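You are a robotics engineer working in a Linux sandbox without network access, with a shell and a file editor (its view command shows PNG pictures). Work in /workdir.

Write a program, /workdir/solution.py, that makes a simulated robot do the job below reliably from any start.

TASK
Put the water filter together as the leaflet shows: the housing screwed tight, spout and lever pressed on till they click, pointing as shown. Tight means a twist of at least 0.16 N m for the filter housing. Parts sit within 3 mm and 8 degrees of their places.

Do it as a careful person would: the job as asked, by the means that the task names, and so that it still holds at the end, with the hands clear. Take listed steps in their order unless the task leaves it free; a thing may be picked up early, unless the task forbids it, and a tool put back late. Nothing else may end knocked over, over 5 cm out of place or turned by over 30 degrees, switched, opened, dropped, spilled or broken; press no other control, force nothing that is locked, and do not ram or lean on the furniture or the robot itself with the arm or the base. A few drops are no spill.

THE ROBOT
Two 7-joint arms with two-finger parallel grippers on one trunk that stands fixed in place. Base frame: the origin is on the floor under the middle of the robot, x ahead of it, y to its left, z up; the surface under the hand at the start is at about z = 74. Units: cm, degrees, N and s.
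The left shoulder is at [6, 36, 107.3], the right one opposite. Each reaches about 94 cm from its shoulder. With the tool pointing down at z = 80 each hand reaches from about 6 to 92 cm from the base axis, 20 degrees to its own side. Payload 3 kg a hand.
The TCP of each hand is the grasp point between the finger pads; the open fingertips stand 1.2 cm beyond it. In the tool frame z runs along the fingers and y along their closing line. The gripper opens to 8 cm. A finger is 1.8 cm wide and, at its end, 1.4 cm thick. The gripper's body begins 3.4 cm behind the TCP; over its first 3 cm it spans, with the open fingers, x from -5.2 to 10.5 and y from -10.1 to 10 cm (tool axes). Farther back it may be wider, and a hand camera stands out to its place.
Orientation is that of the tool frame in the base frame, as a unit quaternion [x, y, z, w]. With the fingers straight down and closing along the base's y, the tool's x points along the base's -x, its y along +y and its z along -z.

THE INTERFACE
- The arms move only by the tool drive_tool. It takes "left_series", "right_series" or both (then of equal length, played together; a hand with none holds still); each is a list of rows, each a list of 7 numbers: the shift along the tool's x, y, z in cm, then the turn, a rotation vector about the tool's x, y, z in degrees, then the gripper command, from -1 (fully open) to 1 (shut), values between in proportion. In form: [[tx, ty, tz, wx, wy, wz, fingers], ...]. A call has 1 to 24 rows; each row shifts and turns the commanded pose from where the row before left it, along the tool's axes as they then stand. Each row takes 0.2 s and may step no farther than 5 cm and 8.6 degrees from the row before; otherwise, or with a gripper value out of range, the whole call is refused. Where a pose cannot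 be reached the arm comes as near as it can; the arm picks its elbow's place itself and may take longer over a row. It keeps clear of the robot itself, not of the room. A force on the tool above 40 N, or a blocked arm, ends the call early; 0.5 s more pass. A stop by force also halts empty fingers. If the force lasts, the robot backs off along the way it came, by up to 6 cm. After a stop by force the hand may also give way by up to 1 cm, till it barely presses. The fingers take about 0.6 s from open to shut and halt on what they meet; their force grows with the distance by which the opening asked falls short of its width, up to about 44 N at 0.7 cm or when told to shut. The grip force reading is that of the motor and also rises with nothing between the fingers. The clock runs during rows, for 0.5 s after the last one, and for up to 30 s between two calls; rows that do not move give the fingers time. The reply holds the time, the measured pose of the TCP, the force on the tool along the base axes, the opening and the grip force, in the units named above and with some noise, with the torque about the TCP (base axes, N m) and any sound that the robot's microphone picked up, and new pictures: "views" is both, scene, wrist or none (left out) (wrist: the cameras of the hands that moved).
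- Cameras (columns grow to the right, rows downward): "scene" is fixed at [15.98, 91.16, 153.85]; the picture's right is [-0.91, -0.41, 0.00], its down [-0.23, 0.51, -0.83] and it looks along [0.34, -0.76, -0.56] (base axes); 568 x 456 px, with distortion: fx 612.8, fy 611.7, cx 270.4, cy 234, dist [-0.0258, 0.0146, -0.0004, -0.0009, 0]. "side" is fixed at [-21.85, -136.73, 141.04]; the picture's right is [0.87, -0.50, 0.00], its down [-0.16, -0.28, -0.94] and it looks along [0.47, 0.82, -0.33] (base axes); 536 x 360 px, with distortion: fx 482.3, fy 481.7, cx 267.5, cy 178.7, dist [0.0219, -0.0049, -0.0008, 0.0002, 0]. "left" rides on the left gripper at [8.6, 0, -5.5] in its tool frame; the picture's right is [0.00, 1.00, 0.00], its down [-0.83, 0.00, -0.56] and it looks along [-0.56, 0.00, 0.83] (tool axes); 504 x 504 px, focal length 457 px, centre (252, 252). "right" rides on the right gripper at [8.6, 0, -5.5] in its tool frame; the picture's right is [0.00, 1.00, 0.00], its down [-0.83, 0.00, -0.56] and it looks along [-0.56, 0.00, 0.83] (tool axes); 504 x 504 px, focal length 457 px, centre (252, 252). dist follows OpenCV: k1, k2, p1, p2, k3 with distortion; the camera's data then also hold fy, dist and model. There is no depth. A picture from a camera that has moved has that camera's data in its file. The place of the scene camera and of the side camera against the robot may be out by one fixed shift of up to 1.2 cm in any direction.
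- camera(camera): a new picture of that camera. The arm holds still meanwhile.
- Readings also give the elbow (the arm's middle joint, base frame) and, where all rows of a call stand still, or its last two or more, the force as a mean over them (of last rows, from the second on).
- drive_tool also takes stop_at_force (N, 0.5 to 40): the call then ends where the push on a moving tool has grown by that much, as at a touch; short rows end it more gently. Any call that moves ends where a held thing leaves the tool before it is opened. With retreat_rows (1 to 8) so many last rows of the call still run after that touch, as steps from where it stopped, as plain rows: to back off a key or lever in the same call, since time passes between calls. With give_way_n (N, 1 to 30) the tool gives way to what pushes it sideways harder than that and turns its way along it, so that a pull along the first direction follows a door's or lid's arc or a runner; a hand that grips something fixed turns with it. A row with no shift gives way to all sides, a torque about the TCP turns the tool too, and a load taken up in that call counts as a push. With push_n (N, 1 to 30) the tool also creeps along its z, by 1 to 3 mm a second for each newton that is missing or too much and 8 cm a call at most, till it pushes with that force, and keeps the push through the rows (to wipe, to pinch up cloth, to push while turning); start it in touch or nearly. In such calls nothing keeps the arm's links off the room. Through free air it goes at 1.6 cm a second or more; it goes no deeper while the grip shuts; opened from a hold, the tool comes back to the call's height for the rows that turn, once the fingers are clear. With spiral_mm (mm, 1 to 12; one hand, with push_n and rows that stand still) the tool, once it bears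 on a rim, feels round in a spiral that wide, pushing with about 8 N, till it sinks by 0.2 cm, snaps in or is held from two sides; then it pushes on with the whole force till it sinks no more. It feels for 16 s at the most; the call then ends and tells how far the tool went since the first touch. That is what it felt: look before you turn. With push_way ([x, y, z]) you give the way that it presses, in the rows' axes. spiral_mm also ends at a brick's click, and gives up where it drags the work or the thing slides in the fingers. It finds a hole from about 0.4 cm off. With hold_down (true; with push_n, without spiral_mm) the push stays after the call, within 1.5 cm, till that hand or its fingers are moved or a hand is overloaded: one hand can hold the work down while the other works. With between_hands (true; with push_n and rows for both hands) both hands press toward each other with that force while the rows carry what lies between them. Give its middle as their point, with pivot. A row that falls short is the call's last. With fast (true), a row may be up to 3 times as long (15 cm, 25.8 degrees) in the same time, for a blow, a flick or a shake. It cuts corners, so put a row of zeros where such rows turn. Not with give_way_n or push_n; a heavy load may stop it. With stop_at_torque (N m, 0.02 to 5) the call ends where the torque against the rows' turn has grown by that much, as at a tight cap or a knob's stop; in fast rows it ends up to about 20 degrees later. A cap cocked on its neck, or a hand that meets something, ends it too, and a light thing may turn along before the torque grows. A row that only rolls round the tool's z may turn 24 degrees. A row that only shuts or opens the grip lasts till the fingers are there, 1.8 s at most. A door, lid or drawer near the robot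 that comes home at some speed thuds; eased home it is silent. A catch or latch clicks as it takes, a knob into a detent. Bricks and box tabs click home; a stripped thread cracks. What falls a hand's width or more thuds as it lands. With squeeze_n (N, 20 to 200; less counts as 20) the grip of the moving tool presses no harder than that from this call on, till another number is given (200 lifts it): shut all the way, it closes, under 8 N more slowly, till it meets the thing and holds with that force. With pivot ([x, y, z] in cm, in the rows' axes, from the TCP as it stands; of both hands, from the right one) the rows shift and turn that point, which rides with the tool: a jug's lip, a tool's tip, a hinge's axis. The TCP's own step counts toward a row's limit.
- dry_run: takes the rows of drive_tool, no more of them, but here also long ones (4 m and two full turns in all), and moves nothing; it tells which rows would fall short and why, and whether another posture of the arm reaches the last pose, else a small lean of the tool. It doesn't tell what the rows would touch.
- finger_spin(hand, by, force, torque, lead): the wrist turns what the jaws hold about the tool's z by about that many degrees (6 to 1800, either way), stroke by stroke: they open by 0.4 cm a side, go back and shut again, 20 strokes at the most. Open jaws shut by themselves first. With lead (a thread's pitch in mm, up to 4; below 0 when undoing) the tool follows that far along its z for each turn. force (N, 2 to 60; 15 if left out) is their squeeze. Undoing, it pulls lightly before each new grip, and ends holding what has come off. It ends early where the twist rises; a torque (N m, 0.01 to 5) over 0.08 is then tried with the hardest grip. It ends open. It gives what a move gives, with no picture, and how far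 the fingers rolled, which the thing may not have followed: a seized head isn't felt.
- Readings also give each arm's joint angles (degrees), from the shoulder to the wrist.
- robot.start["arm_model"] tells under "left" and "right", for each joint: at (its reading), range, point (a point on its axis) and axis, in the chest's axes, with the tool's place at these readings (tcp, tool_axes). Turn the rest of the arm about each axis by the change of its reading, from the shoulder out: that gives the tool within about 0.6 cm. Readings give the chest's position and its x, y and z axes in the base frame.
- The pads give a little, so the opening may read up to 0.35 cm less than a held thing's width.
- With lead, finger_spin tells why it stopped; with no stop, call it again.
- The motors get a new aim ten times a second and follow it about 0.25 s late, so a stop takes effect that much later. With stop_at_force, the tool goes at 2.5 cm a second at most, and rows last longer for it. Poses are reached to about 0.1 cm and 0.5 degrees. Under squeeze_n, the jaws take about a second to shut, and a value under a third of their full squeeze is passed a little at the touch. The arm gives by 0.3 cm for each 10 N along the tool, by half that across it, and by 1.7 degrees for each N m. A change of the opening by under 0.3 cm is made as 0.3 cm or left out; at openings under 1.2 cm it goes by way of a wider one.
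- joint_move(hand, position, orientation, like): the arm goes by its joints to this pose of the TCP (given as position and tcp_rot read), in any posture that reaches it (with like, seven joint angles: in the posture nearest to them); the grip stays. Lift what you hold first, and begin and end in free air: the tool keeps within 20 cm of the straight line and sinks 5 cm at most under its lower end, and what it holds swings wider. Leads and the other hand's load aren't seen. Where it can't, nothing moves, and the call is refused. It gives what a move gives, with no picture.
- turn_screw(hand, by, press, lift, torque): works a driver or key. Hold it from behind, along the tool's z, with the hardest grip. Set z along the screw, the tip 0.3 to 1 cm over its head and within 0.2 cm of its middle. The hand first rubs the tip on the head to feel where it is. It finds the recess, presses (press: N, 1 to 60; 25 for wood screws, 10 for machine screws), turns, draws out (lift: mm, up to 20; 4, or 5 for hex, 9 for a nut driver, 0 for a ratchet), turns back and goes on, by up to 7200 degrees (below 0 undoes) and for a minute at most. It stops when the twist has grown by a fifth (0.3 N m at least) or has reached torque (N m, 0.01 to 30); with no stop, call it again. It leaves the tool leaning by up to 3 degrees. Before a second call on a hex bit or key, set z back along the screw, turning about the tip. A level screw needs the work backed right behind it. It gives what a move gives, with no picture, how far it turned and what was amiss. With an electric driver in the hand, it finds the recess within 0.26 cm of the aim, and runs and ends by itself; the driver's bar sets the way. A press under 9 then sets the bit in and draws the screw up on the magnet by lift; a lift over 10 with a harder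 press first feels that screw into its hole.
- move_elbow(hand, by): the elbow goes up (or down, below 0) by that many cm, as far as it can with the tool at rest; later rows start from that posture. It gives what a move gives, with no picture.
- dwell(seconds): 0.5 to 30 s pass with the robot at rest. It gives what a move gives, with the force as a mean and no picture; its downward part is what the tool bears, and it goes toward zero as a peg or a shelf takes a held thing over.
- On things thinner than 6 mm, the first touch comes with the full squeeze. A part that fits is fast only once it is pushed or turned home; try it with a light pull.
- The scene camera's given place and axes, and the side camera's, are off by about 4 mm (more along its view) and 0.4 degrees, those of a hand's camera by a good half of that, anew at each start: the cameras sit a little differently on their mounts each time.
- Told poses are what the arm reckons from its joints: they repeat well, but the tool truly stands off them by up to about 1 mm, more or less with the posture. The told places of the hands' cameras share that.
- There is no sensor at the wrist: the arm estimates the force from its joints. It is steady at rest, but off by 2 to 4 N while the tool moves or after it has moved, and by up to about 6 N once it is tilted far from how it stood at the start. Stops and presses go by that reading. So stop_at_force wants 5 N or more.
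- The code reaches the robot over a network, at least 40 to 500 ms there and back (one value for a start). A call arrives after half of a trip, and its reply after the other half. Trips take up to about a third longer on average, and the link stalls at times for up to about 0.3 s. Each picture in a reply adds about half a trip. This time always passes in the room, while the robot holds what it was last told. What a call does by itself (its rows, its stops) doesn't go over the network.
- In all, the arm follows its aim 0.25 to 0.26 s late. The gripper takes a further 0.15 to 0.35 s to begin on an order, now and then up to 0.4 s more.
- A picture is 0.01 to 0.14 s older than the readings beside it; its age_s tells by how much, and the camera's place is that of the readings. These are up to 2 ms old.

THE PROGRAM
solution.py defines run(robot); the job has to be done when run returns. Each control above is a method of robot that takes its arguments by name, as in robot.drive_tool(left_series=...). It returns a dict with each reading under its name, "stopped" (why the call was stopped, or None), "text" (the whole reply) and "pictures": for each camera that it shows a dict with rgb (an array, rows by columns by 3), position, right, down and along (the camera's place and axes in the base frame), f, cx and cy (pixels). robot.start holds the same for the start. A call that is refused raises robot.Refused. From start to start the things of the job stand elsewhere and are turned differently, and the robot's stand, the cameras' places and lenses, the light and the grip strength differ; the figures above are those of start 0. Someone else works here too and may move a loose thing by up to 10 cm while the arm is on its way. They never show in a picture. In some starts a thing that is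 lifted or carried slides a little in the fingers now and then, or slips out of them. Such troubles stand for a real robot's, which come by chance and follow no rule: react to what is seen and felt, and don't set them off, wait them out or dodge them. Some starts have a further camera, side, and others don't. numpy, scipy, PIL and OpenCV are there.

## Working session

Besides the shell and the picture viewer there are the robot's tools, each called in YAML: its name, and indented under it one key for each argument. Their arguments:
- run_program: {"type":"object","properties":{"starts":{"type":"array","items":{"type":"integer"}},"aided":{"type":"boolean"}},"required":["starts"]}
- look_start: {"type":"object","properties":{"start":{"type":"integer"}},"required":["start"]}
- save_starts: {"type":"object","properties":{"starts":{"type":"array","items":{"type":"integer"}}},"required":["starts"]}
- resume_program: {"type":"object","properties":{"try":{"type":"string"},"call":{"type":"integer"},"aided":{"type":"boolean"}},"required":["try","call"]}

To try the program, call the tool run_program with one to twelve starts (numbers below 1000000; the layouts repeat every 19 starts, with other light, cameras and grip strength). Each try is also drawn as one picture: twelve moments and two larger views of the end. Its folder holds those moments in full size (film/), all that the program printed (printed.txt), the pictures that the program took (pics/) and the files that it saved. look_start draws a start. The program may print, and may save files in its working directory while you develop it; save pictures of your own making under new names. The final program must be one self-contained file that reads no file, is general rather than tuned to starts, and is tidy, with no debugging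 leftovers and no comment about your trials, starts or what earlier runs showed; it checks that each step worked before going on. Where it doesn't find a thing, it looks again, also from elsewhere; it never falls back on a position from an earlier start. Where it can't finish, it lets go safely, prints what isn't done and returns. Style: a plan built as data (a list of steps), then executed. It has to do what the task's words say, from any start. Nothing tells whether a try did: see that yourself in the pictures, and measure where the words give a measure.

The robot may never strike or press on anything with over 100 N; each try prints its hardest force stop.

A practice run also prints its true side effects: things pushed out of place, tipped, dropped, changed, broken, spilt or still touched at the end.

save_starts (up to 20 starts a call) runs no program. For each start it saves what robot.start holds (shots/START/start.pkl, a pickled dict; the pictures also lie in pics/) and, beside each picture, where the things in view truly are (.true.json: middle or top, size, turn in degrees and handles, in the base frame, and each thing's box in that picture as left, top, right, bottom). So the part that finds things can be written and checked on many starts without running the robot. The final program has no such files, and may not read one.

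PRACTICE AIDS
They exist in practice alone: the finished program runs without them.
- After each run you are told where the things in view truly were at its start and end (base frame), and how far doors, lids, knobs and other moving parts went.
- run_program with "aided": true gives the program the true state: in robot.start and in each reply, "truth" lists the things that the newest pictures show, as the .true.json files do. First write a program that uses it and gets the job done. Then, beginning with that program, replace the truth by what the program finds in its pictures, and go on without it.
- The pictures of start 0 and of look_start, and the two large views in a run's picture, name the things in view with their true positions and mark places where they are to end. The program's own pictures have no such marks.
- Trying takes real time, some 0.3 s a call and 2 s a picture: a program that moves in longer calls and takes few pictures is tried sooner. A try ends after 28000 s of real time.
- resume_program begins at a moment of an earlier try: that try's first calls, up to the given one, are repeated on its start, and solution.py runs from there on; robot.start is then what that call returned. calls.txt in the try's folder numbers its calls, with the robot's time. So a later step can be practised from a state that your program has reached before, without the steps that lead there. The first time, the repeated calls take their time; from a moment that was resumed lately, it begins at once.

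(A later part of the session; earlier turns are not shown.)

```bash
cd /workdir/dev && cat build.sh && wc -l src/*.py && cat src/a_geometry.py src/b_*.py
```

```text
#!/bin/bash
# build.sh [final] | build.sh "drop,parts" "only,parts"
cd /workdir/dev; if [ "$1" = final ]; then cat src/*.py > ../solution.py; else cat src/*.py tail.py > ../solution.py
[ -n "$1" ] && echo "_DROP += '$1'.split(',')" >> ../solution.py
[ -n "$2" ] && echo "PLAN[:] = [s for s in PLAN if s.part in '$2'.split(',')]" >> ../solution.py; fi
python -c "import ast;ast.parse(open('/workdir/solution.py').read())"; wc -l ../solution.py
   94 src/a_geometry.py
  192 src/b_solids.py
   78 src/c_chain.py
   69 src/d_parts.py
  157 src/e_vision.py
  175 src/f_find.py
  150 src/g_arm.py
  278 src/h_planning.py
  643 src/i_job.py
 1836 total
import contextlib
import functools
import itertools
from typing import NamedTuple

import cv2
import numpy as np
from scipy.spatial.transform import Rotation

X, Y, Z = np.eye(3)


def first(items):
    return items[0]


def unit(v):
    v = np.asarray(v, float)
    return v / np.maximum(np.linalg.norm(v, axis=-1, keepdims=True), 1e-12)


def frame(position=(0, 0, 0), rotation=np.eye(3)):
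    pose = np.eye(4)
    pose[:3, :3], pose[:3, 3] = rotation, position
    return pose


def shift(x=0.0, y=0.0, z=0.0):
    return frame((x, y, z))


def turn(axis, degrees):
    return frame(rotation=Rotation.from_rotvec(np.radians(degrees) * np.asarray(axis, float)).as_matrix())


def inverse(pose):
    return frame(-pose[:3, :3].T @ pose[:3, 3], pose[:3, :3].T)


def carry(pose, points):
    """The points of a frame, in the frame that it stands in."""
    return np.asarray(points, float) @ pose[:3, :3].T + pose[:3, 3]


def raised(pose, height):
    return shift(z=height) @ pose


def at_level(pose, z):
    return raised(pose, z - pose[2, 3])


def rotation_between(start, end):
    """Rotation vector in degrees, in the axes of start."""
    return np.degrees(Rotation.from_matrix(start[:3, :3].T @ end[:3, :3]).as_rotvec())


def distance(a, b):
    return float(np.linalg.norm(a[:3, 3] - b[:3, 3]))


def angle(a, b):
    return float(np.linalg.norm(rotation_between(a, b)))


def wrap(degrees):
    return (degrees + 180) % 360 - 180


def heading(pose):
    return float(np.degrees(np.arctan2(pose[1, 0], pose[0, 0])))


def lean(pose):
    """Degrees between the z of the pose and straight up."""
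    return float(np.degrees(np.arccos(np.clip(pose[2, 2], -1, 1))))


def between(start, end, spin=0.0, stride=4.0, swing=7.5):
    """Poses on the straight way from start to end, `spin` degrees of the turn being about the vertical."""
    rest = rotation_between(start, turn(Z, -spin) @ end)
    count = int(max(np.ceil(distance(start, end) / stride), np.ceil((abs(spin) + np.linalg.norm(rest)) / swing), 1))
    return [frame(start[:3, 3] + (end[:3, 3] - start[:3, 3]) * part,
                  (turn(Z, spin * part) @ start @ turn(rest, part))[:3, :3])
            for part in np.arange(1, count + 1) / count]


def spin_between(start, end):
    """The part of the turn from start to end that is about the vertical, in degrees."""
    q = Rotation.from_matrix(end[:3, :3] @ start[:3, :3].T).as_quat()
    return float(wrap(2 * np.degrees(np.arctan2(q[2], q[3]))))


DOWN = turn(Y, 180)


# ---------------------------------------------------------------- solids

def spread(low, high, spacing):
    return np.linspace(low, high, int(np.ceil(abs(high - low) / spacing)) + 1)


def along(corners, spacing, least=2):
    """Evenly spaced points on a line through the corners, and its direction at each."""
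    corners = np.asarray(corners, float)
    run = np.r_[0, np.cumsum(np.linalg.norm(np.diff(corners, axis=0), axis=1))]
    count = max(int(run[-1] / spacing), least)
    at = (np.arange(count) + 0.5) * run[-1] / count
    before, points, after = [np.column_stack([np.interp(at + step, run, c) for c in corners.T])
                             for step in (-0.02, 0.0, 0.02)]
    return points, unit(after - before)


class Solid:
    """A cylinder along the z of the frame `at`; a `core` stretches it into a box with rounded corners."""

    def __init__(self, radius, low, high, paint=None, bore=0.0, lead_in=0.0, bevel=(0.0, 0.0), core=(0.0, 0.0),
                 at=np.eye(4), rims=True):
        self.radius, self.low, self.high, self.paint = radius, low, high, paint
        self.bore, self.lead_in, self.bevel, self.core, self.at, self.has_rims = bore, lead_in, bevel, core, at, rims
        self.back = np.linalg.inv(at)
        self.profile = sorted({(radius - bevel[0], low), (radius, low + bevel[0]),
                               (radius, high - bevel[1]), (radius - bevel[1], high)})
        self.hull = np.vstack([self.ring(r, z, 22.5) for r, z in self.profile])
        self.mouth = self.ring(bore, high, 22.5)

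    def ring(self, radius, z, step=7.5):
        """The corners of a closed level outline."""
        arc = np.radians(np.arange(0, 91, step))
        corners = [(sx * self.core[0] + radius * np.cos(a), sy * self.core[1] + radius * np.sin(a), z)
                   for k, (sx, sy) in enumerate([(1, 1), (-1, 1), (-1, -1), (1, -1)]) for a in arc + k * np.pi / 2]
        return carry(self.at, corners + corners[:1])

    def gap(self, points):
        """How far the points are outside the solid."""
        p = carry(self.back, points)
        x, y, z = np.abs(p[..., 0]) - self.core[0], np.abs(p[..., 1]) - self.core[1], p[..., 2]
        r = np.hypot(np.maximum(x, 0), np.maximum(y, 0)) + np.minimum(np.maximum(x, y), 0)
        side, end = r - self.radius, np.maximum(self.low - z, z - self.high)
        if self.bore:
            side = np.maximum(side, self.bore + np.clip(end + self.lead_in, 0, self.lead_in) - r)
        gap = np.hypot(np.maximum(side, 0), np.maximum(end, 0)) + np.minimum(np.maximum(side, end), 0)
        if any(self.bevel):
            corner = np.maximum(self.low - z + self.bevel[0], z - self.high + self.bevel[1])
            gap = np.maximum(gap, (r - self.radius + corner) * 0.707)
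        return gap

    def skin(self, spacing):
        reach = np.add(self.core, self.radius)
        grid = np.stack(np.meshgrid(*[spread(-r, r, spacing) for r in reach], [self.low, self.high]), -1)
        faces = carry(self.at, grid.reshape(-1, 3))
        walls = [along(self.ring(self.radius, z), spacing, 6)[0] for z in spread(self.low, self.high, spacing)]
        return np.vstack(walls + [faces[self.gap(faces) < 0.01]])

    def hides(self, points, eye):
        """Which of the points the solid hides from the eye."""
        ways = unit(eye - points)
        p, w = carry(self.back, points), ways @ self.back[:3, :3].T + 1e-9
        x, y = np.add(self.core, self.radius)
        cuts = (np.array([[[-x, -y, self.low]], [[x, y, self.high]]]) - p) / w
        enter = np.maximum(cuts.min(0).max(1), 0.1)
        leave = np.minimum(cuts.max(0).min(1), np.linalg.norm(eye - points, axis=1))
        hit = enter < leave
        depths = np.linspace(enter[hit], leave[hit], 16)[..., None]
        hit[hit] = self.gap(points[hit] + depths * ways[hit]).min(0) < -0.012
        return hit

    def rims(self):
        mouths = {(self.bore + self.lead_in - depth, z + way * depth)
                  for z, way in ((self.low, 1), (self.high, -1)) for depth in (0, self.lead_in) if self.bore}
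        return [along(self.ring(r, z), 0.3, 28) for r, z in self.profile + sorted(mouths) if self.has_rims]

    def edges(self, eye):
        """The rims, and the two lines at which the wall turns away from the eye."""
        x, y, _ = carry(self.back, eye)
        wall = carry(self.back, self.ring(self.radius, 0))
        bearings = wrap(np.degrees(np.arctan2(y - wall[:, 1], x - wall[:, 0]) - np.arctan2(y, x)))
        if np.ptp(bearings) > 170:
            return self.rims
        ends = np.outer([self.low + self.bevel[0], self.high - self.bevel[1]], Z)
        sides = wall[[bearings.argmin(), bearings.argmax()]]
        return self.rims + [along(carry(self.at, side + ends), 0.25, 1) for side in sides]


def box(low, high, paint=None, corner=0.0, at=np.eye(4), **more):
    middle, half = np.add(low, high) / 2, np.subtract(high, low) / 2
    return Solid(corner, low[2], high[2], paint, core=tuple(half[:2] - corner), at=at @ shift(*middle[:2]), **more)


def rod(start, end, radius, paint=None):
    way = np.subtract(end, start)
    rotation = Rotation.align_vectors([way], [Z])[0].as_matrix()
    return Solid(radius, 0, np.linalg.norm(way), paint, at=frame(start, rotation), rims=False)


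class Shape:
    """A rigid body made of solids."""

    def __init__(self, solids, spacing=0.6):
        self.solids, self.spacing = solids, spacing
        self.hull = np.vstack([solid.hull for solid in solids])
        bulk = [np.prod(np.add(solid.core, solid.radius)) * (solid.high - solid.low) for solid in solids]
        self.middle = np.average([solid.hull.mean(0) for solid in solids], axis=0, weights=bulk)

    def skin(self):
        return np.vstack([solid.skin(self.spacing) for solid in self.solids])

    def gap(self, points):
        return np.min([solid.gap(points) for solid in self.solids], axis=0)

    def edges(self, eye):
        points, ways = zip(*[edge for solid in self.solids for edge in solid.edges(eye)])
        return np.vstack(points), np.vstack(ways)


class Thing(NamedTuple):
    """A shape at a pose."""
    shape: Shape
    pose: np.ndarray

    @property
    def middle(self):
        return carry(self.pose, self.shape.middle)

    @property
    def hull(self):
        return carry(self.pose, self.shape.hull)

    @property
    def skin(self):
        return carry(self.pose, self.shape.skin)

    def moved(self, motion):
        return Thing(self.shape, motion @ self.pose)

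    def gap(self, points):
        return self.shape.gap(carry(inverse(self.pose), points))

    def hides(self, points, eye):
        back = inverse(self.pose)
        points, eye = carry(back, points), carry(back, eye)
        return np.any([solid.hides(points, eye) for solid in self.shape.solids if solid.paint != "glass"], axis=0)


# ---------------------------------------------------------------- the hand

CAMERA = shift(8.56, 0, -5.43) @ turn(Y, -34.2) @ turn(Z, 90)
PAD_MIDDLE = 0.3

PALM = Shape([
    box((-2.0, -10.2, -5.5), (2.0, 10.2, -3.4)),
    box((-2.5, -10.4, -8.0), (2.5, 10.4, -5.5), corner=1.0),
    box((-3.2, -10.6, -12.5), (3.2, 10.6, -8.0), corner=2.5),
    box((-5.3, -1.8, -8.3), (-2.0, 1.8, -4.3)),
    box((-1.45, -1.35, -2.8), (1.45, 1.35, 0.0), at=CAMERA),
    rod((9.0, 0, -6.9), (2.5, 0, -9.8), 0.7),
    Solid(4.8, -27.0, -10.0),
    box((0, -3.2, -15.0), (9.4, 3.2, -10.8), at=turn(Z, 135)),
], spacing=2.0)


class Fingers(Shape):
    """Both fingers at an opening. Their edges are the straight ones of the dark pads."""

    PAD_EDGES = np.array([[(0.672, 0.186, 1.148), (0.685, 0.836, 1.154)],
                          [(0.806, 0.936, 0.999), (0.835, 0.928, -0.301)],
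                          [(0.754, 0.793, -0.503), (-0.796, 0.785, -0.514)],
                          [(-0.937, 0.104, -0.445), (-0.928, 0.708, -0.466)],
                          [(-0.917, 0.004, -0.309), (-0.893, -0.008, 0.189)]])

    def __init__(self, opening):
        half = self.half = opening / 2
        pad = (-0.9, half, -0.5), (0.9, half + 1.45, 1.2)
        root = (-1.05, half + 0.8, -3.5), (1.05, half + 2.6, -0.5)
        super().__init__([box(*corners, at=turn(Z, side)) for corners in (pad, root) for side in (0, 180)])

    def edges(self, eye):
        points, ways = zip(*[along((line + self.half * Y) * (1, side, 1), 1.0, 12)
                             for line in self.PAD_EDGES for side in (1, -1)])
        return np.vstack(points), np.vstack(ways)


def hand(opening):
    return [Thing(PALM, np.eye(4)), Thing(Fingers(opening), np.eye(4))]
```

```bash
cd /workdir/dev && cat src/c_*.py src/d_*.py src/e_*.py
```

```text
# ---------------------------------------------------------------- arm kinematics

class Chain:
    """The joints of one arm. All methods take a batch of postures or poses."""

    EASY = np.array([0.0, 10.0, 8.0, 110.0, 0.0, 60.0, -45.0])
    PULL = np.array([0.0, 0.0, 1.0, 0.0, 0.3, 0.0, 0.0])

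    def __init__(self, model, chest):
        self.at = np.array(model["at"], float)
        self.low, self.high = np.array(model["range"], float).T
        self.points = carry(chest, model["point"])
        self.axes = unit(np.array(model["axis"]) @ chest[:3, :3].T)
        self.tool = chest @ frame(model["tcp"], np.array(model["tool_axes"]).T)
        self.shoulder = self.points[0]

    def forward(self, joints):
        """Tool poses, and a point and the direction of each joint's axis."""
        moved = np.tile(np.eye(4), (len(joints), 1, 1))
        points, axes = [], []
        for k, change in enumerate(np.radians(joints - self.at).T):
            points.append(moved[:, :3, :3] @ self.points[k] + moved[:, :3, 3])
            axes.append(moved[:, :3, :3] @ self.axes[k])
            cross = np.cross(np.eye(3), self.axes[k])
            step = np.tile(np.eye(4), (len(joints), 1, 1))
            step[:, :3, :3] += np.multiply.outer(np.sin(change), cross)
            step[:, :3, :3] += np.multiply.outer(1 - np.cos(change), cross @ cross)
            step[:, :3, 3] = self.points[k] - step[:, :3, :3] @ self.points[k]
            moved = moved @ step
        return moved @ self.tool, np.stack(points, 1), np.stack(axes, 1)

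    def solve(self, poses, joints, steps, pull=0.0):
        """Move the postures toward the poses. Gives them, and how many degrees each has to spare."""
        for _ in range(steps):
            tool, points, axes = self.forward(joints)
            twist = Rotation.from_matrix(poses[:, :3, :3] @ tool[:, :3, :3].transpose(0, 2, 1)).as_rotvec()
            error = np.hstack([(poses[:, :3, 3] - tool[:, :3, 3]) / 30, twist])
            rate = np.concatenate([np.cross(axes, tool[:, None, :3, 3] - points) / 30, axes], 2).transpose(0, 2, 1)
            wish = np.radians(pull * self.PULL * (self.EASY - joints))[..., None]
            damped = rate @ rate.transpose(0, 2, 1) + 2e-3 * np.eye(6)
            change = wish + rate.transpose(0, 2, 1) @ np.linalg.solve(damped, error[..., None] - rate @ wish)
            change = np.degrees(change[..., 0])
            change /= np.maximum(np.abs(change).max(1, keepdims=True) / 25, 1)
            joints = np.clip(joints + change, self.low, self.high)
        spare = np.minimum(joints - self.low, self.high - joints)
        spare[:, 3] = np.minimum(joints[:, 3] - 32, 2 * (self.high[3] - joints[:, 3]))
        return joints, np.where(np.linalg.norm(error, axis=1) < 0.02, spare.min(1), -90.0)

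    def postures(self, poses):
        """The elbow-up posture for each pose, and its degrees to spare."""
        poses = np.asarray(poses)
        joints = np.tile(self.EASY, (len(poses), 1))
        reach = poses[:, :3, 3] - 20 * poses[:, :3, 2] - self.shoulder
        joints[:, 0] = np.degrees(np.arctan2(reach[:, 1], reach[:, 0])) * np.sign(self.axes[0][2])
        tool, _, axes = self.forward(joints)
        left_over = Rotation.from_matrix(poses[:, :3, :3] @ tool[:, :3, :3].transpose(0, 2, 1)).as_quat()
        roll = 2 * np.degrees(np.arctan2((left_over[:, :3] * axes[:, 6]).sum(1), left_over[:, 3]))
        joints[:, 6] = np.clip(joints[:, 6] + wrap(roll), self.low[6], self.high[6])
        joints, _ = self.solve(poses, joints, 14, pull=0.4)
        return self.solve(poses, joints, 3)

    def follow(self, path, joints):
        """The postures along a path from the given one, and the least degrees to spare at each."""
        postures, spares, joints = [], [], np.array([joints], float)
        for pose in path:
            joints, spare = self.solve(pose[None], joints, 3)
            postures.append(joints[0])
            spares.append(spare[0])
        return np.array(postures), np.array(spares)

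    def balls(self, joints):
        """Centres of balls that cover the forearm and the wrist, in each posture."""
        _, points, axes = self.forward(joints)
        elbow, wrist = points[:, 3], points[:, 5]
        along = [wrist + (elbow - wrist) * part for part in (0.0, 0.2, 0.4, 0.6, 0.8, 1.0)]
        return np.stack(along + [wrist + side * axes[:, 5] for side in (-5.0, 5.0)], 1)


# ---------------------------------------------------------------- the parts, each standing as it does in the filter

TABLE = 74.0
POST, SOCKET, STEM = shift(-3.3, 0), shift(5.2, 1.8), shift(4.5, -2.6)
ARCH = [(2.7 - 2.7 * np.cos(a), 0, 8.6 + 2.7 * np.sin(a)) for a in np.radians(np.arange(0, 181, 15))] + [(5.4, 0, 7.3)]


def rubber_seal(width):
    """The seal, squeezed to a width along its y."""
    return Shape([Solid(1.3, 0, 1.2, "red", bore=0.63, lead_in=0.11, bevel=(0.11, 0.11),
                        at=np.diag([1, width / 2.6, 1, 1]))])


BASE = Shape([
    box((-8.4, -5.3, 0), (8.4, 5.3, 2.6), "pale", corner=4.9, bevel=(0.2, 0.4)),
    Solid(3.1, 2.6, 3.8, "pale", bore=2.75, bevel=(0, 0.13), at=POST),
    Solid(0.6, 2.6, 5.8, "pale", bevel=(0, 0.14), at=POST),
    Solid(1.11, 2.6, 4.6, "pale", bore=0.52, lead_in=0.1, bevel=(0, 0.1), at=SOCKET),
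    Solid(0.8, 2.6, 3.1, "pale", bevel=(0, 0.06), at=STEM),
    Solid(0.3, 3.1, 3.97, "pale", bevel=(0, 0.05), at=STEM),
    rod((-3.3, 5.3, 1.2), (-3.3, 7.1, 1.2), 0.3, "pale")])
SEAL = rubber_seal(2.6)
CARTRIDGE = Shape([Solid(1.7, 0, 7.3, "dark", bore=0.64, lead_in=0.13, bevel=(0.13, 0.13))])
SLEEVE = Shape([Solid(2.51, 0, 8.4, "pale", bore=1.75, lead_in=0.08, bevel=(0.09, 0.09))])
STOPPER = Shape([Solid(0.55, 0, 1.0, "blue"), Solid(2.4, 1.0, 1.35, "blue"),
                 Solid(0.9, 1.35, 2.6, "blue", bevel=(0, 0.1))])
HOUSING = Shape([Solid(3.6, 0, 1.4, "blue", bore=3.19, bevel=(0.08, 0.08)), Solid(3.51, 1.4, 10.6, "glass", bore=3.2),
                 Solid(3.28, 10.6, 11.1, "glass"), Solid(1.92, 11.1, 12.93, "blue")])
SPOUT = Shape([Solid(0.5, 0, 1.6, "chrome"), Solid(0.95, 1.6, 3.1, "chrome"), rod((0, 0, 3.1), ARCH[0], 0.45, "chrome")]
              + [rod(a, b, 0.45, "chrome") for a, b in zip(ARCH, ARCH[1:])])
LEVER = Shape([Solid(1.25, 0, 1.8, "blue", bevel=(0.07, 0.08)),
               box((-0.3, 0.7, 1.0), (0.3, 1.7, 3.35), "blue", corner=0.13, at=turn(X, 90), rims=False)])
STAND = Shape([box((-7, -3, 0), (7, 3, 1.1), "wood")]
              + [Solid(1.3, 1.1, 2.7, "wood", bore=0.6, at=shift(x)) for x in (2.0, -4.3)])
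LEAFLET = Shape([box((0, -22, 0), (10, 22, 30.5), "pale", at=turn(Y, 30))], spacing=1.5)

IN_STAND = shift(2.0, 0, 1.37) @ turn(Y, 3)
IN_SOCKET = SOCKET @ shift(z=3.1)


def resting(shape, *turns):
    """The poses in which a shape lies on the table after each of the turns, its middle over the origin."""
    return [shift(*-carry(pose, shape.middle)[:2], -carry(pose, shape.hull)[:, 2].min()) @ pose for pose in turns]


class Kind(NamedTuple):
    """What a thing looks like and how it can lie. Round things are the same after any turn about their z."""
    name: str
    shape: Shape
    paint: str
    tips: list
    round: bool = False
    thin: bool = False


UPRIGHT, LYING, UPSIDE_DOWN = np.eye(4), turn(Y, 90), turn(Y, 180)
KINDS = {kind.name: kind for kind in [
    Kind("base", BASE, "pale", [UPRIGHT]),
    Kind("housing", HOUSING, "glass", [LYING, UPRIGHT], True),
    Kind("stand", STAND, "wood", [UPRIGHT]),
    Kind("sleeve", SLEEVE, "pale", [UPRIGHT, LYING], True),
    Kind("cartridge", CARTRIDGE, "dark", [UPRIGHT, LYING], True),
    Kind("stopper", STOPPER, "blue", [UPRIGHT, turn(Y, 27), UPSIDE_DOWN, turn(Y, 141)], True),
    Kind("lever", LEVER, "blue", [UPRIGHT, UPSIDE_DOWN]),
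    Kind("seal", SEAL, "red", [UPRIGHT, LYING], True),
    Kind("spout", SPOUT, "pale", [turn(X, 93.4), turn(X, -93.4)], thin=True),
]}


# ---------------------------------------------------------------- pictures

PAINTS = {name: np.uint16(1 << bit) for bit, name in enumerate(
    ["any", "table", "chrome", "red", "wood", "blue", "glass", "pale", "dark"])}


def filled(like, pixels):
    """A mask as large as `like`, with the convex hull of the pixels set."""
    corners = cv2.convexHull(np.rint(np.clip(pixels, -2000, 2000) * 16).astype(np.int32))
    return cv2.fillConvexPoly(np.zeros(like.shape[:2], np.uint8), corners, 1, shift=4)


class View:
    """A picture of a hand camera, with the pose that it was taken from and what of the robot is in the way."""

    def __init__(self, picture, pose, in_front):
        self.rgb, self.focal = picture["rgb"], picture["f"]
        self.centre = np.array([picture["cx"], picture["cy"]]) - 0.5
        self.size = np.array(self.rgb.shape[1::-1])
        self.pose, self.eye, self.in_front = pose, pose[:3, 3], in_front
        self.smooth = cv2.GaussianBlur(self.rgb.astype(np.float32), (0, 0), 0.8)

    def project(self, points):
        p = (points - self.eye) @ self.pose[:3, :3]
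        return p[..., :2] / np.maximum(p[..., 2:], 0.1) * self.focal + self.centre

    def faces(self, points):
        return bool(((points - self.eye) @ self.pose[:3, 2]).max() > 1)

    def shows(self, pixels, margin=0):
        return ((pixels >= margin) & (pixels <= self.size - 1 - margin)).all(-1)

    def scale(self, point):
        """Pixels to the centimetre at a point."""
        return self.focal / max((point - self.eye) @ self.pose[:3, 2], 5.0)

    def sample(self, layer, pixels, border=cv2.BORDER_REPLICATE):
        return cv2.remap(layer, pixels.astype(np.float32), None, cv2.INTER_LINEAR, borderMode=border)

    def silhouette(self, things):
        """Which pixels the things cover."""
        cover = np.zeros(self.rgb.shape[:2], np.uint8)
        for thing in things:
            for solid in thing.shape.solids:
                corners = carry(thing.pose, solid.hull)
                cover |= filled(cover, self.project(corners)) * self.faces(corners)
        return cover > 0

    def paints(self):
        """For each pixel the paints that it may have, as bits. Colours are taken against the wood of the table."""
        tone = np.log(self.smooth + 4)
        red, blue = tone[..., 0] - tone[..., 1], tone[..., 2] - tone[..., 1]
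        wood = (red > 0) & (red < 0.3) & (blue > -0.7) & (blue < -0.12) & (red < -0.9 * blue)
        tone -= np.median(tone[wood], axis=0) if wood.mean() > 0.03 else np.log([150, 130, 100])
        red, cold, light = tone[..., 0] - tone[..., 1], tone[..., 2] - tone[..., 0], tone[..., 1]
        table = (np.abs(cold) < 0.11) & (np.abs(red) < 0.09) & (light > -0.9)
        masks = {"table": table, "chrome": ~table | (np.abs(light) > 0.4),
                 "red": (red > 0.4) & (cold < -0.25) & (cold > -1.25 * red),
                 "wood": (cold < -0.15) & (red > 0.08) & (red < 0.4), "blue": cold > 0.7,
                 "glass": (cold > 0.33) & (light > -0.9), "pale": (cold > 0.11) & (cold < 0.52) & (light > -0.7),
                 "dark": (light < -0.55) & (cold > 0.05) & (cold < 0.7)}
        return sum(mask * PAINTS[name] for name, mask in masks.items())

    def edge_strength(self, pixels, across, reach):
        """How strong an edge runs across each given way, at half pixels from -reach to reach. From 0 to 1."""
        steps = np.arange(-reach - 1, reach + 1.1, 0.5)[:, None]
        sideways = across[:, None, ::-1] * (1, -1)
        line = pixels[:, None] + steps * across[:, None]
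        colours = np.mean([self.sample(self.smooth, line + k * sideways) for k in (-1.5, 0.0, 1.5)], axis=0)
        change = np.linalg.norm(colours[:, 4:] - colours[:, :-4], axis=2) / (colours[:, 2:-2].mean(2) + 40)
        return change ** 2 / (change ** 2 + 0.07 ** 2) * 0.8 + 0.2 * change / (change + 0.5)


# ---------------------------------------------------------------- fitting a shape to the edges in pictures

class Outline:
    """The visible edges of a thing in some views, and how they would move with it about the frame `hinge`."""

    def __init__(self, thing, views, others, hinge, reach):
        self.reach = reach
        rates, strengths = [np.zeros((0, 6))], [np.zeros((0, 4 * reach + 1))]
        for view in views:
            points, ways = thing.shape.edges(carry(inverse(thing.pose), view.eye))
            points, ways = carry(thing.pose, points), ways @ thing.pose[:3, :3].T
            seen = view.shows(view.project(points), 3)
            for blocker in others + view.in_front:
                seen[seen] = ~blocker.hides(points[seen], view.eye)
            if not seen.any():
                continue
            points, ways = points[seen], ways[seen]
            pixels = view.project(points)
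            across = unit(view.project(points + 0.01 * ways) - pixels)[:, ::-1] * (1, -1)
            axes = hinge[:3, :3].T
            flows = list(axes) + [np.radians(np.cross(axis, points - hinge[:3, 3])) for axis in axes]
            rates.append(np.column_stack([((view.project(points + 0.01 * flow) - pixels) * across).sum(1) / 0.01
                                          for flow in flows]))
            strengths.append(view.edge_strength(pixels, across, reach))
        self.rates, strength = np.vstack(rates), np.vstack(strengths)
        self.count = len(self.rates)
        before, here, after = strength[:, :-2], strength[:, 1:-1], strength[:, 2:]
        self.peaks = np.where((here > before) & (here >= after), here, 0.0)
        self.places = (np.arange(1 - 2 * reach, 2 * reach)
                       + np.clip((before - after) / np.minimum(2 * (before + after - 2 * here), -1e-9), -1, 1)) / 2

    def search(self, doubt):
        """The change, out of a grid over the three most doubtful ways, that lays most edges on edges."""
        sway = doubt * np.sqrt(np.mean(self.rates ** 2, axis=0))
        ways = [k for k in np.argsort(-sway)[:3] if sway[k] > 0.7]
        counts = [int(np.clip(2 * sway[k], 2, 9)) for k in ways]
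        changes = np.zeros((int(np.prod([2 * n + 1 for n in counts])), 6))
        changes[:, ways] = list(itertools.product(*[np.linspace(-2.5, 2.5, 2 * n + 1) for n in counts]))
        blur = max([1.0] + [1.5 * sway[k] / n for k, n in zip(ways, counts)])
        bell = np.exp(-0.5 * (np.arange(-int(5 * blur), int(5 * blur) + 1) / (2 * blur)) ** 2)
        worth = np.max([w * np.roll(self.peaks, k - len(bell) // 2, 1) for k, w in enumerate(bell)], axis=0)
        some = np.arange(0, self.count, self.count // 400 + 1)
        bins = np.rint(2 * (changes * doubt) @ self.rates[some].T).astype(int) + 2 * self.reach - 1
        score = worth[some, np.clip(bins, 0, worth.shape[1] - 1)].mean(1) - 0.004 * (changes ** 2).sum(1)
        return changes[score.argmax()] * doubt

    def nearest(self, change, slack):
        """For each point after the change: the pixels to its likeliest edge, and how much that counts."""
        misses = self.places - (self.rates @ change)[:, None]
        worth = self.peaks / (1 + (misses / slack) ** 2)
        pick = np.arange(self.count), worth.argmax(1)
        return misses[pick], worth[pick] / (1 + (misses[pick] / slack) ** 2)

    def settle(self, doubt, so_far, slack):
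        """The change that weighs the edges against the pose first believed, which lies `so_far` behind."""
        change, belief = np.zeros(6), np.diag(doubt ** -2.0)
        for wide in (2.0, 1.5, 1.0, 1.0):
            misses, weights = self.nearest(change, wide * slack)
            weighted = self.rates.T * weights * min(1.0, 60 / self.count)
            change += np.linalg.solve(weighted @ self.rates + belief, weighted @ misses - belief @ (so_far + change))
        return change


def fit(thing, views, others, doubt, hinge=None, solid=True):
    """Lay the thing on the pictures' edges. Gives it, and the share of its visible edges that the pictures bear out.

    `doubt` is how far it may be off, along (cm) and about (degrees) the axes of `hinge`.
    """
    hinge = frame(thing.middle) if hinge is None else hinge
    doubt, total = np.maximum(doubt, 1e-4), np.zeros(6)
    slack = 1.0 if len(views) == 1 else 1.8
    size = np.linalg.norm(thing.hull - hinge[:3, 3], axis=1).max()
    sway = max(doubt[:3].max(), np.radians(doubt[3:].max()) * size) * max(view.scale(thing.middle) for view in views)
    now = thing
    for search in (1.0, 0.25, 0.0, 0.0):
        outline = Outline(now, views, others + [now] * solid, hinge, int(min(3 * search * sway, 90)) + 6)
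        if outline.count < 12:
            return thing, 0.0
        total += outline.search(search * doubt) if search else outline.settle(doubt, total, slack)
        now = thing.moved(hinge @ frame(total[:3]) @ turn(total[3:], 1) @ inverse(hinge))
    return now, float(outline.nearest(np.zeros(6), 2 * slack)[1].mean())
```

```bash
cd /workdir/dev && cat src/f_*.py src/g_*.py
```

```text
# ---------------------------------------------------------------- finding things

CELL = 0.5
GROUND = np.stack(np.meshgrid(spread(15, 110, CELL), spread(-75, 75, CELL), [TABLE], indexing="ij"), -1)[:, :, 0]
ON_TABLE = np.array([0.4, 0.4, 0.02, 0.1, 0.1, 4.0])
TUMBLED = np.array([0.4, 0.4, 0.15, 2.0, 2.0, 4.0])
TRAYS = {BASE: PAINTS["red"] | PAINTS["blue"], STAND: PAINTS["red"] | PAINTS["blue"] | PAINTS["pale"]}


def blurred(layer, width):
    return cv2.GaussianBlur(layer.astype(np.float32), (0, 0), width / CELL)


def settled(thing, trays):
    """The thing as it comes to rest on the table and on the trays under it."""
    middle, points = thing.middle, thing.skin
    columns = np.repeat(points[:, None], 40, axis=1)
    columns[..., 2] = TABLE + np.linspace(0, 3.9, 40)
    tops = [np.where(tray.gap(columns) < -0.25, columns[..., 2] + 0.3, TABLE).max(1) for tray in trays]
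    lifts = np.max(tops + [np.full(len(points), TABLE)], axis=0) - points[:, 2]
    slopes = np.array(list(itertools.product(np.linspace(-0.4, 0.4, 33), repeat=2)))
    rises = (lifts - slopes @ (points - middle)[:, :2].T).max(1)
    best = np.argmin(rises + 0.05 * np.linalg.norm(slopes, axis=1))
    tip = turn(np.cross([*slopes[best], 0], Z), np.degrees(1))
    return thing.moved(frame(middle + rises[best] * Z) @ tip @ frame(-middle))


class Search:
    """Looks through some views for things, leaving out the pixels that known things account for."""

    def __init__(self, views, known):
        self.views, self.known = views, []
        self.codes = [np.where(view.silhouette(view.in_front), 0, view.paints | PAINTS["any"]) for view in views]
        self.account_for(*known)

    def account_for(self, *things):
        """Leave out the pixels of the things, except for paints that must be of something that lies on them."""
        self.known += things
        for (view, codes), thing in itertools.product(zip(self.views, self.codes), things):
            codes[view.silhouette([thing])] &= TRAYS.get(thing.shape, 0)

    def from_above(self, paint, height):
        """For each cell, at a height over the table: in how many views it has the paint, and how many show it."""
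        counts = 0
        for view, codes in zip(self.views, self.codes):
            layers = np.float32(np.dstack([codes & PAINTS[paint], codes & (PAINTS[paint] | PAINTS["any"])]) > 0)
            counts = counts + view.sample(layers, view.project(GROUND + height * Z), cv2.BORDER_CONSTANT)
        return counts[..., 0], counts[..., 1]

    def likeness(self, thing, offsets=np.zeros((1, 3))):
        """At each offset: the share of the silhouette with the right paint, less the share of its halo with it."""
        breadth = np.prod(np.sort(np.ptp(thing.shape.hull, axis=0))[:2])
        grain, tally = np.clip(breadth / 80, 0.2, 0.5), np.zeros((4, len(offsets)))
        halo = int(round(0.7 / grain))
        for view, codes in zip(self.views, self.codes):
            corners, step = view.project(thing.hull), grain * view.scale(thing.middle)
            if not view.shows(corners, -10).any() or np.ptp(corners) > 1500:
                continue
            low = corners.min(0) - (halo + 1) * step
            wanted = np.zeros(np.ceil(np.ptp(corners, axis=0)[::-1] / step).astype(int) + 2 * halo + 3, np.uint16)
            holes = np.zeros_like(wanted)
            for solid in thing.shape.solids:
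                cover = filled(holes, (view.project(carry(thing.pose, solid.hull)) - low) / step)
                wanted |= cover * PAINTS[solid.paint]
                if solid.bore and solid.paint == "pale":
                    holes |= filled(holes, (view.project(carry(thing.pose, solid.mouth)) - low) / step)
            around = (cv2.dilate(wanted, np.ones((2 * halo + 1,) * 2)) > 0) & (wanted == 0)
            shifts = view.project(thing.middle + offsets) - view.project(thing.middle)
            for row, cells in ((0, (wanted > 0) & (holes == 0)), (2, around)):
                pixels = low + np.argwhere(cells)[:, ::-1] * step + shifts[:, None]
                seen = cv2.remap(codes, pixels.astype(np.float32), None, cv2.INTER_NEAREST)
                paint = np.bitwise_or.reduce(wanted, axis=None) if row else wanted[cells]
                counts = np.count_nonzero([seen & paint, seen & (paint | PAINTS["any"])], axis=2)
                tally[row:row + 2] += counts * grain ** 2
        return tally[0] / np.maximum(tally[1], 0.3 * breadth) - 0.7 * tally[2] / (tally[3] + 0.3)

    def spots(self, kind, rest, area):
        """The few places in the area with a patch of the kind's paint and size."""
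        hull = carry(rest, kind.shape.hull)
        width = np.sqrt(np.prod(np.ptp(hull[:, :2], axis=0))) / 2
        painted, shown = self.from_above(kind.paint, hull[:, 2].max() * 0.55)
        share = [blurred(painted, w) / (blurred(shown, w) + 0.1) for w in (0.7 * width, 1.7 * width)]
        patch = share[0] - share[1]
        peaks = np.argwhere((patch == cv2.dilate(patch, np.ones((7, 7)))) & (patch > 0.08) & (shown > 0.9) & area)
        return [GROUND[i, j] for i, j in peaks[np.argsort(-patch[tuple(peaks.T)])][:8]]

    def patches(self, kind, rest, area):
        """For each spot and yaw, the best likeness near the spot and the thing that has it."""
        reach = 1.0 + np.ptp(carry(rest, kind.shape.hull)[:, :2], axis=0).max() / 5
        offsets = np.array(list(itertools.product(*[np.linspace(-reach, reach, 11)] * 2, [0])))
        yaws = [0] if kind.round and abs(rest[2, 2]) > 0.99 else range(0, 360, 15)
        for spot, yaw in itertools.product(self.spots(kind, rest, area), yaws):
            thing = Thing(kind.shape, frame(spot) @ turn(Z, yaw) @ rest)
            scores = self.likeness(thing, offsets)
            yield scores.max(), thing.moved(frame(offsets[scores.argmax()]))

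    def streaks(self, kind, rest, area):
        """For each yaw, how well the outline of a thin thing lies on a streak of its paint at best, and the thing."""
        layers = [painted / (shown + 0.1) for painted, shown in (self.from_above(kind.paint, z) for z in (0.6, 1.8))]
        for share, yaw in itertools.product(layers, range(0, 360, 8)):
            thing, outline = Thing(kind.shape, turn(Z, yaw) @ rest), np.zeros((41, 41), np.uint8)
            outline[tuple(np.rint(thing.skin[:, :2] / CELL + 20).astype(int).T)] = 1
            halo = cv2.dilate(outline, np.ones((5, 5))) - outline
            match = cv2.filter2D(share, -1, outline / outline.sum() - halo / halo.sum()) * area
            yield 1.6 * match.max(), thing.moved(frame(GROUND[np.unravel_index(match.argmax(), match.shape)]))

    def judge(self, thing, doubt=ON_TABLE, hinge=None):
        """Fit the thing to the edges. Gives a score, which is about 1.5 for a true find, and the thing."""
        thing, support = fit(thing, self.views, self.known, doubt, hinge)
        return self.likeness(thing)[0] + support, thing

    def judge_at_rest(self, thing):
        """Judge a thing that lies on the table, or wholly or partly on a tray."""
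        trays = [other for other in self.known if other.shape in TRAYS]
        score, thing = self.judge(thing)
        if any(tray.gap(thing.skin).min() < -0.3 for tray in trays):
            for _ in range(2):
                score, thing = self.judge(settled(thing, trays), TUMBLED)
        return score, thing

    def judge_turn(self, thing):
        """Judge a thing whose place is known well after small turns about the vertical, and take the best."""
        hinge = frame(thing.pose[:3, 3])
        turned = [thing.moved(hinge @ turn(Z, yaw) @ inverse(hinge)) for yaw in (-8, -4, 0, 4, 8)]
        return max([self.judge(guess, np.array([0.05, 0.05, 0.02, 0.2, 0.2, 1.5])) for guess in turned], key=first)

    def find(self, kind, area):
        """The score and the place of the likeliest thing of this kind in the area."""
        judged = [(0.0, None)]
        for number, rest in enumerate(resting(kind.shape, *kind.tips)):
            guesses = (self.streaks if kind.thin else self.patches)(kind, rest, area)
            for likeness, guess in sorted(guesses, key=first)[::-1][:4]:
                if likeness > max(0.3, max(judged, key=first)[0] - 1.0):
                    score, thing = self.judge_at_rest(guess)
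                    judged.append((score - 0.08 * (number > 0), thing))
        return max(judged, key=first)

    def table_top(self):
        """The cells within the edges of the table."""
        wood, shown = self.from_above("table", 0)
        sure = cv2.morphologyEx((wood > 0.75 * shown + 0.1).astype(np.uint8), cv2.MORPH_OPEN, np.ones((5, 5)))
        _, labels, stats, _ = cv2.connectedComponentsWithStats(sure)
        wood = np.isin(labels, 1 + np.flatnonzero(stats[1:, cv2.CC_STAT_AREA] * CELL ** 2 > 200))
        return np.outer(wood.any(1), wood.any(0))

    def clutter(self, top):
        """Points of what else may stand on the table: where no view sees through to the wood."""
        points = []
        for height in (1.5, 3.5, 5.0):
            wood, shown = self.from_above("table", height)
            hidden = (wood < 0.3) & (shown > 0.7) & top
            taken = cv2.morphologyEx(hidden.astype(np.uint8), cv2.MORPH_OPEN, np.ones((4, 4)))
            points.append(GROUND[::3, ::3][taken[::3, ::3] > 0] + height * Z)
        return np.vstack(points)

    def leaflets(self, top):
        """The leaflets: paper that rises behind a long straight foot on the table top."""
        (table, shown), (paper, _) = self.from_above("table", 0), self.from_above("pale", 0)
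        table, paper = [(layer / (shown + 1e-3)).astype(np.float32) for layer in (table, paper)]
        foot = np.roll(table * top, 2, 0) * np.roll(paper, -2, 0) * np.roll(paper, -6, 0)
        foot -= 0.5 * np.roll(table, -2, 0) + 0.5 * np.roll(table, -6, 0)
        yaws, steps, lengths = range(-14, 15), spread(-21, 21, CELL), []
        for yaw in yaws:
            line = np.zeros((len(steps),) * 2, np.float32)
            cells = carry(turn(Z, yaw), np.outer(steps, Y))[:, :2] / CELL + len(steps) // 2
            np.add.at(line, tuple(np.rint(cells).astype(int).T), CELL)
            lengths.append(cv2.filter2D(foot, -1, line, borderType=cv2.BORDER_CONSTANT) - 0.03 * abs(yaw))
        lengths, found = np.array(lengths), []
        while lengths.max() > 7:
            k, i, j = np.unravel_index(lengths.argmax(), lengths.shape)
            found.append(Thing(LEAFLET, frame(GROUND[i, j]) @ turn(Z, yaws[k])))
            lengths[:, :, max(j - len(steps), 0):j + len(steps)] = 0
        return found


# ---------------------------------------------------------------- one arm


class Trouble(Exception):
    """Something did not go as it should. The step may be tried again."""


class Blocked(Trouble):
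    """An arm did not get where it should."""


class Dropped(Trouble):
    """What the hand held has left it."""


class Arm:
    """One arm with its gripper and camera.

    `aim` is where the tool is taken to be, `load` what it holds (in the tool frame) and `grip` how it took that.
    """

    def __init__(self, robot, side):
        start = robot.start
        chest = frame(start["chest position"], np.array(start["chest axes"]).T)
        self.robot, self.side, self.chain = robot, side, Chain(start["arm_model"][side], chest)
        self.park = shift(38, 52 if side == "left" else -52, TABLE + 34) @ DOWN
        self.mount, self.mount_support = CAMERA, 0.7
        self.opening, self.load, self.grip, self.clicked = 8.0, None, None, False
        self.read(start)
        self.aim = self.pose

    def read(self, reply):
        def reading(name):
            return np.array(reply[f"{self.side}_{name}"], float)

        self.pose = frame(reading("position"), Rotation.from_quat(reading("tcp_rot")).as_matrix())
        self.joints, self.width = reading("joint angles"), float(reading("width"))
        self.clicked |= any(sound in str(reply.get("heard")) for sound in ("snap", "click"))
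        stopped = reply.get("stopped")
        if self.load and (self.width < self.opening + 0.05 or "left the tool" in str(stopped)):
            self.aim = self.pose
            raise Dropped(f"a part slipped out of the {self.side} hand")
        return stopped

    def order(self, control, **arguments):
        """Make a call that moves the arm. Gives the reason if it was refused or stopped early."""
        try:
            return self.read(control(**arguments))
        except self.robot.Refused as refusal:
            return str(refusal)

    @property
    def held(self):
        return self.load.moved(self.aim)

    @property
    def bodies(self):
        return hand(self.width) + [self.load] * bool(self.load)

    def play(self, path, **options):
        """Go through the poses. Gives the reason if the robot stopped early."""
        for begin in range(0, len(path), 24):
            rows = []
            for pose in path[begin:begin + 24]:
                step = (inverse(self.aim) @ pose)[:3, 3]
                rows.append(np.r_[step, rotation_between(self.aim, pose), 1 - self.opening / 4].tolist())
                self.aim = pose
            stopped = self.order(self.robot.drive_tool, **{f"{self.side}_series": rows}, **options)
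            if stopped or "push_n" in options:
                self.aim = self.pose
            if stopped:
                return stopped
        return None

    def follow(self, path):
        """Go through the poses in free air."""
        stopped = self.play(path)
        if stopped or distance(self.pose, self.aim) > 1.5 or angle(self.pose, self.aim) > 4:
            self.aim = self.pose
            raise Blocked(f"the {self.side} arm fell short: {stopped or 'out of reach'}")

    def line(self, goal, stride=4.0):
        self.follow(between(self.aim, goal, stride=stride))

    def feel_to(self, goal, force, last_stride=0.2):
        """Go straight to the goal, slowly at the end, and stop at a touch. Gives the centimetres still to go."""
        path = between(self.aim, goal, stride=last_stride, swing=2.0)
        quick = max(len(path) - int(1.2 / last_stride), 0)
        self.play(path[:quick][::-2][::-1] + path[quick:], stop_at_force=force)
        if distance(self.aim, self.pose) > 0.25:
            self.ease_off()
        return distance(self.pose, goal)

    def feel_for_hole(self):
        """From a touch on a rim, circle with a light push downward till the load sinks in."""
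        self.play([self.aim] * 3, push_n=8, spiral_mm=3, push_way=(-self.aim[2, :3]).tolist())

    def roll(self, degrees, stride, wait=0, **options):
        """Turn about the tool's z, after some rows at rest."""
        turns = [self.aim @ turn(Z, part) for part in spread(0, degrees, stride)[1:]]
        return self.play([self.aim] * wait + turns, **options)

    def roll_room(self, way):
        """Degrees that the wrist can still roll about the tool's z, forward (1) or back (-1)."""
        rising = way * self.chain.axes[6] @ self.chain.tool[:3, 2] > 0
        return self.chain.high[6] - self.joints[6] if rising else self.joints[6] - self.chain.low[6]

    def ease_off(self):
        """Take back the part of a push that is still bent into the arm."""
        self.play([at_level(self.aim, max(self.aim[2, 3], self.pose[2, 3]))])

    def jaws(self, opening):
        self.opening = float(np.clip(opening, 0, 8))
        self.play([self.aim])

    def close_on(self, name, squeeze=9.0):
        """Shut the jaws by `squeeze` beyond the width of the grip, and check that they meet the part."""
        self.jaws(self.grip.width - squeeze)
        if not max(self.grip.width - 0.45, self.opening + 0.06) < self.width < self.grip.width + 0.25:
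            raise Trouble(f"the fingers closed to {self.width:.1f} cm, not on the {name}")

    def let_go(self):
        self.load = None
        self.jaws(self.grip.opening)

    def reaches(self, goal):
        return self.chain.postures([goal])[1][0] > 4

    def jump(self, goal, joints):
        """Go by the joints, into the given posture."""
        stopped = self.order(self.robot.joint_move, hand=self.side, position=goal[:3, 3].tolist(), like=joints.tolist(),
                             orientation=Rotation.from_matrix(goal[:3, :3]).as_quat().tolist())
        self.aim = self.pose
        if stopped:
            raise Blocked(f"the {self.side} arm fell short: {stopped}")

    def look(self):
        """Take a picture. The finger pads in it tell how the camera really sits on its mount."""
        picture = self.robot.camera(camera=self.side)["pictures"][self.side]
        axes = Rotation.from_matrix(np.array([picture[name] for name in ("right", "down", "along")]).T)
        self.aim = frame(picture["position"], axes.as_matrix()) @ inverse(CAMERA)
        fingers = Thing(Fingers(self.width), np.eye(4))
        if not self.load and self.mount_support < 0.86:
            doubt = np.array([0.17, 0.17, 0.3, 0.03, 0.03, 0.15])
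            seen, support = fit(fingers, [View(picture, CAMERA, [])], [], doubt, CAMERA, solid=False)
            if support > self.mount_support:
                self.mount, self.mount_support = inverse(seen.pose) @ CAMERA, support
        return View(picture, self.aim @ self.mount, [fingers.moved(self.aim)])
```

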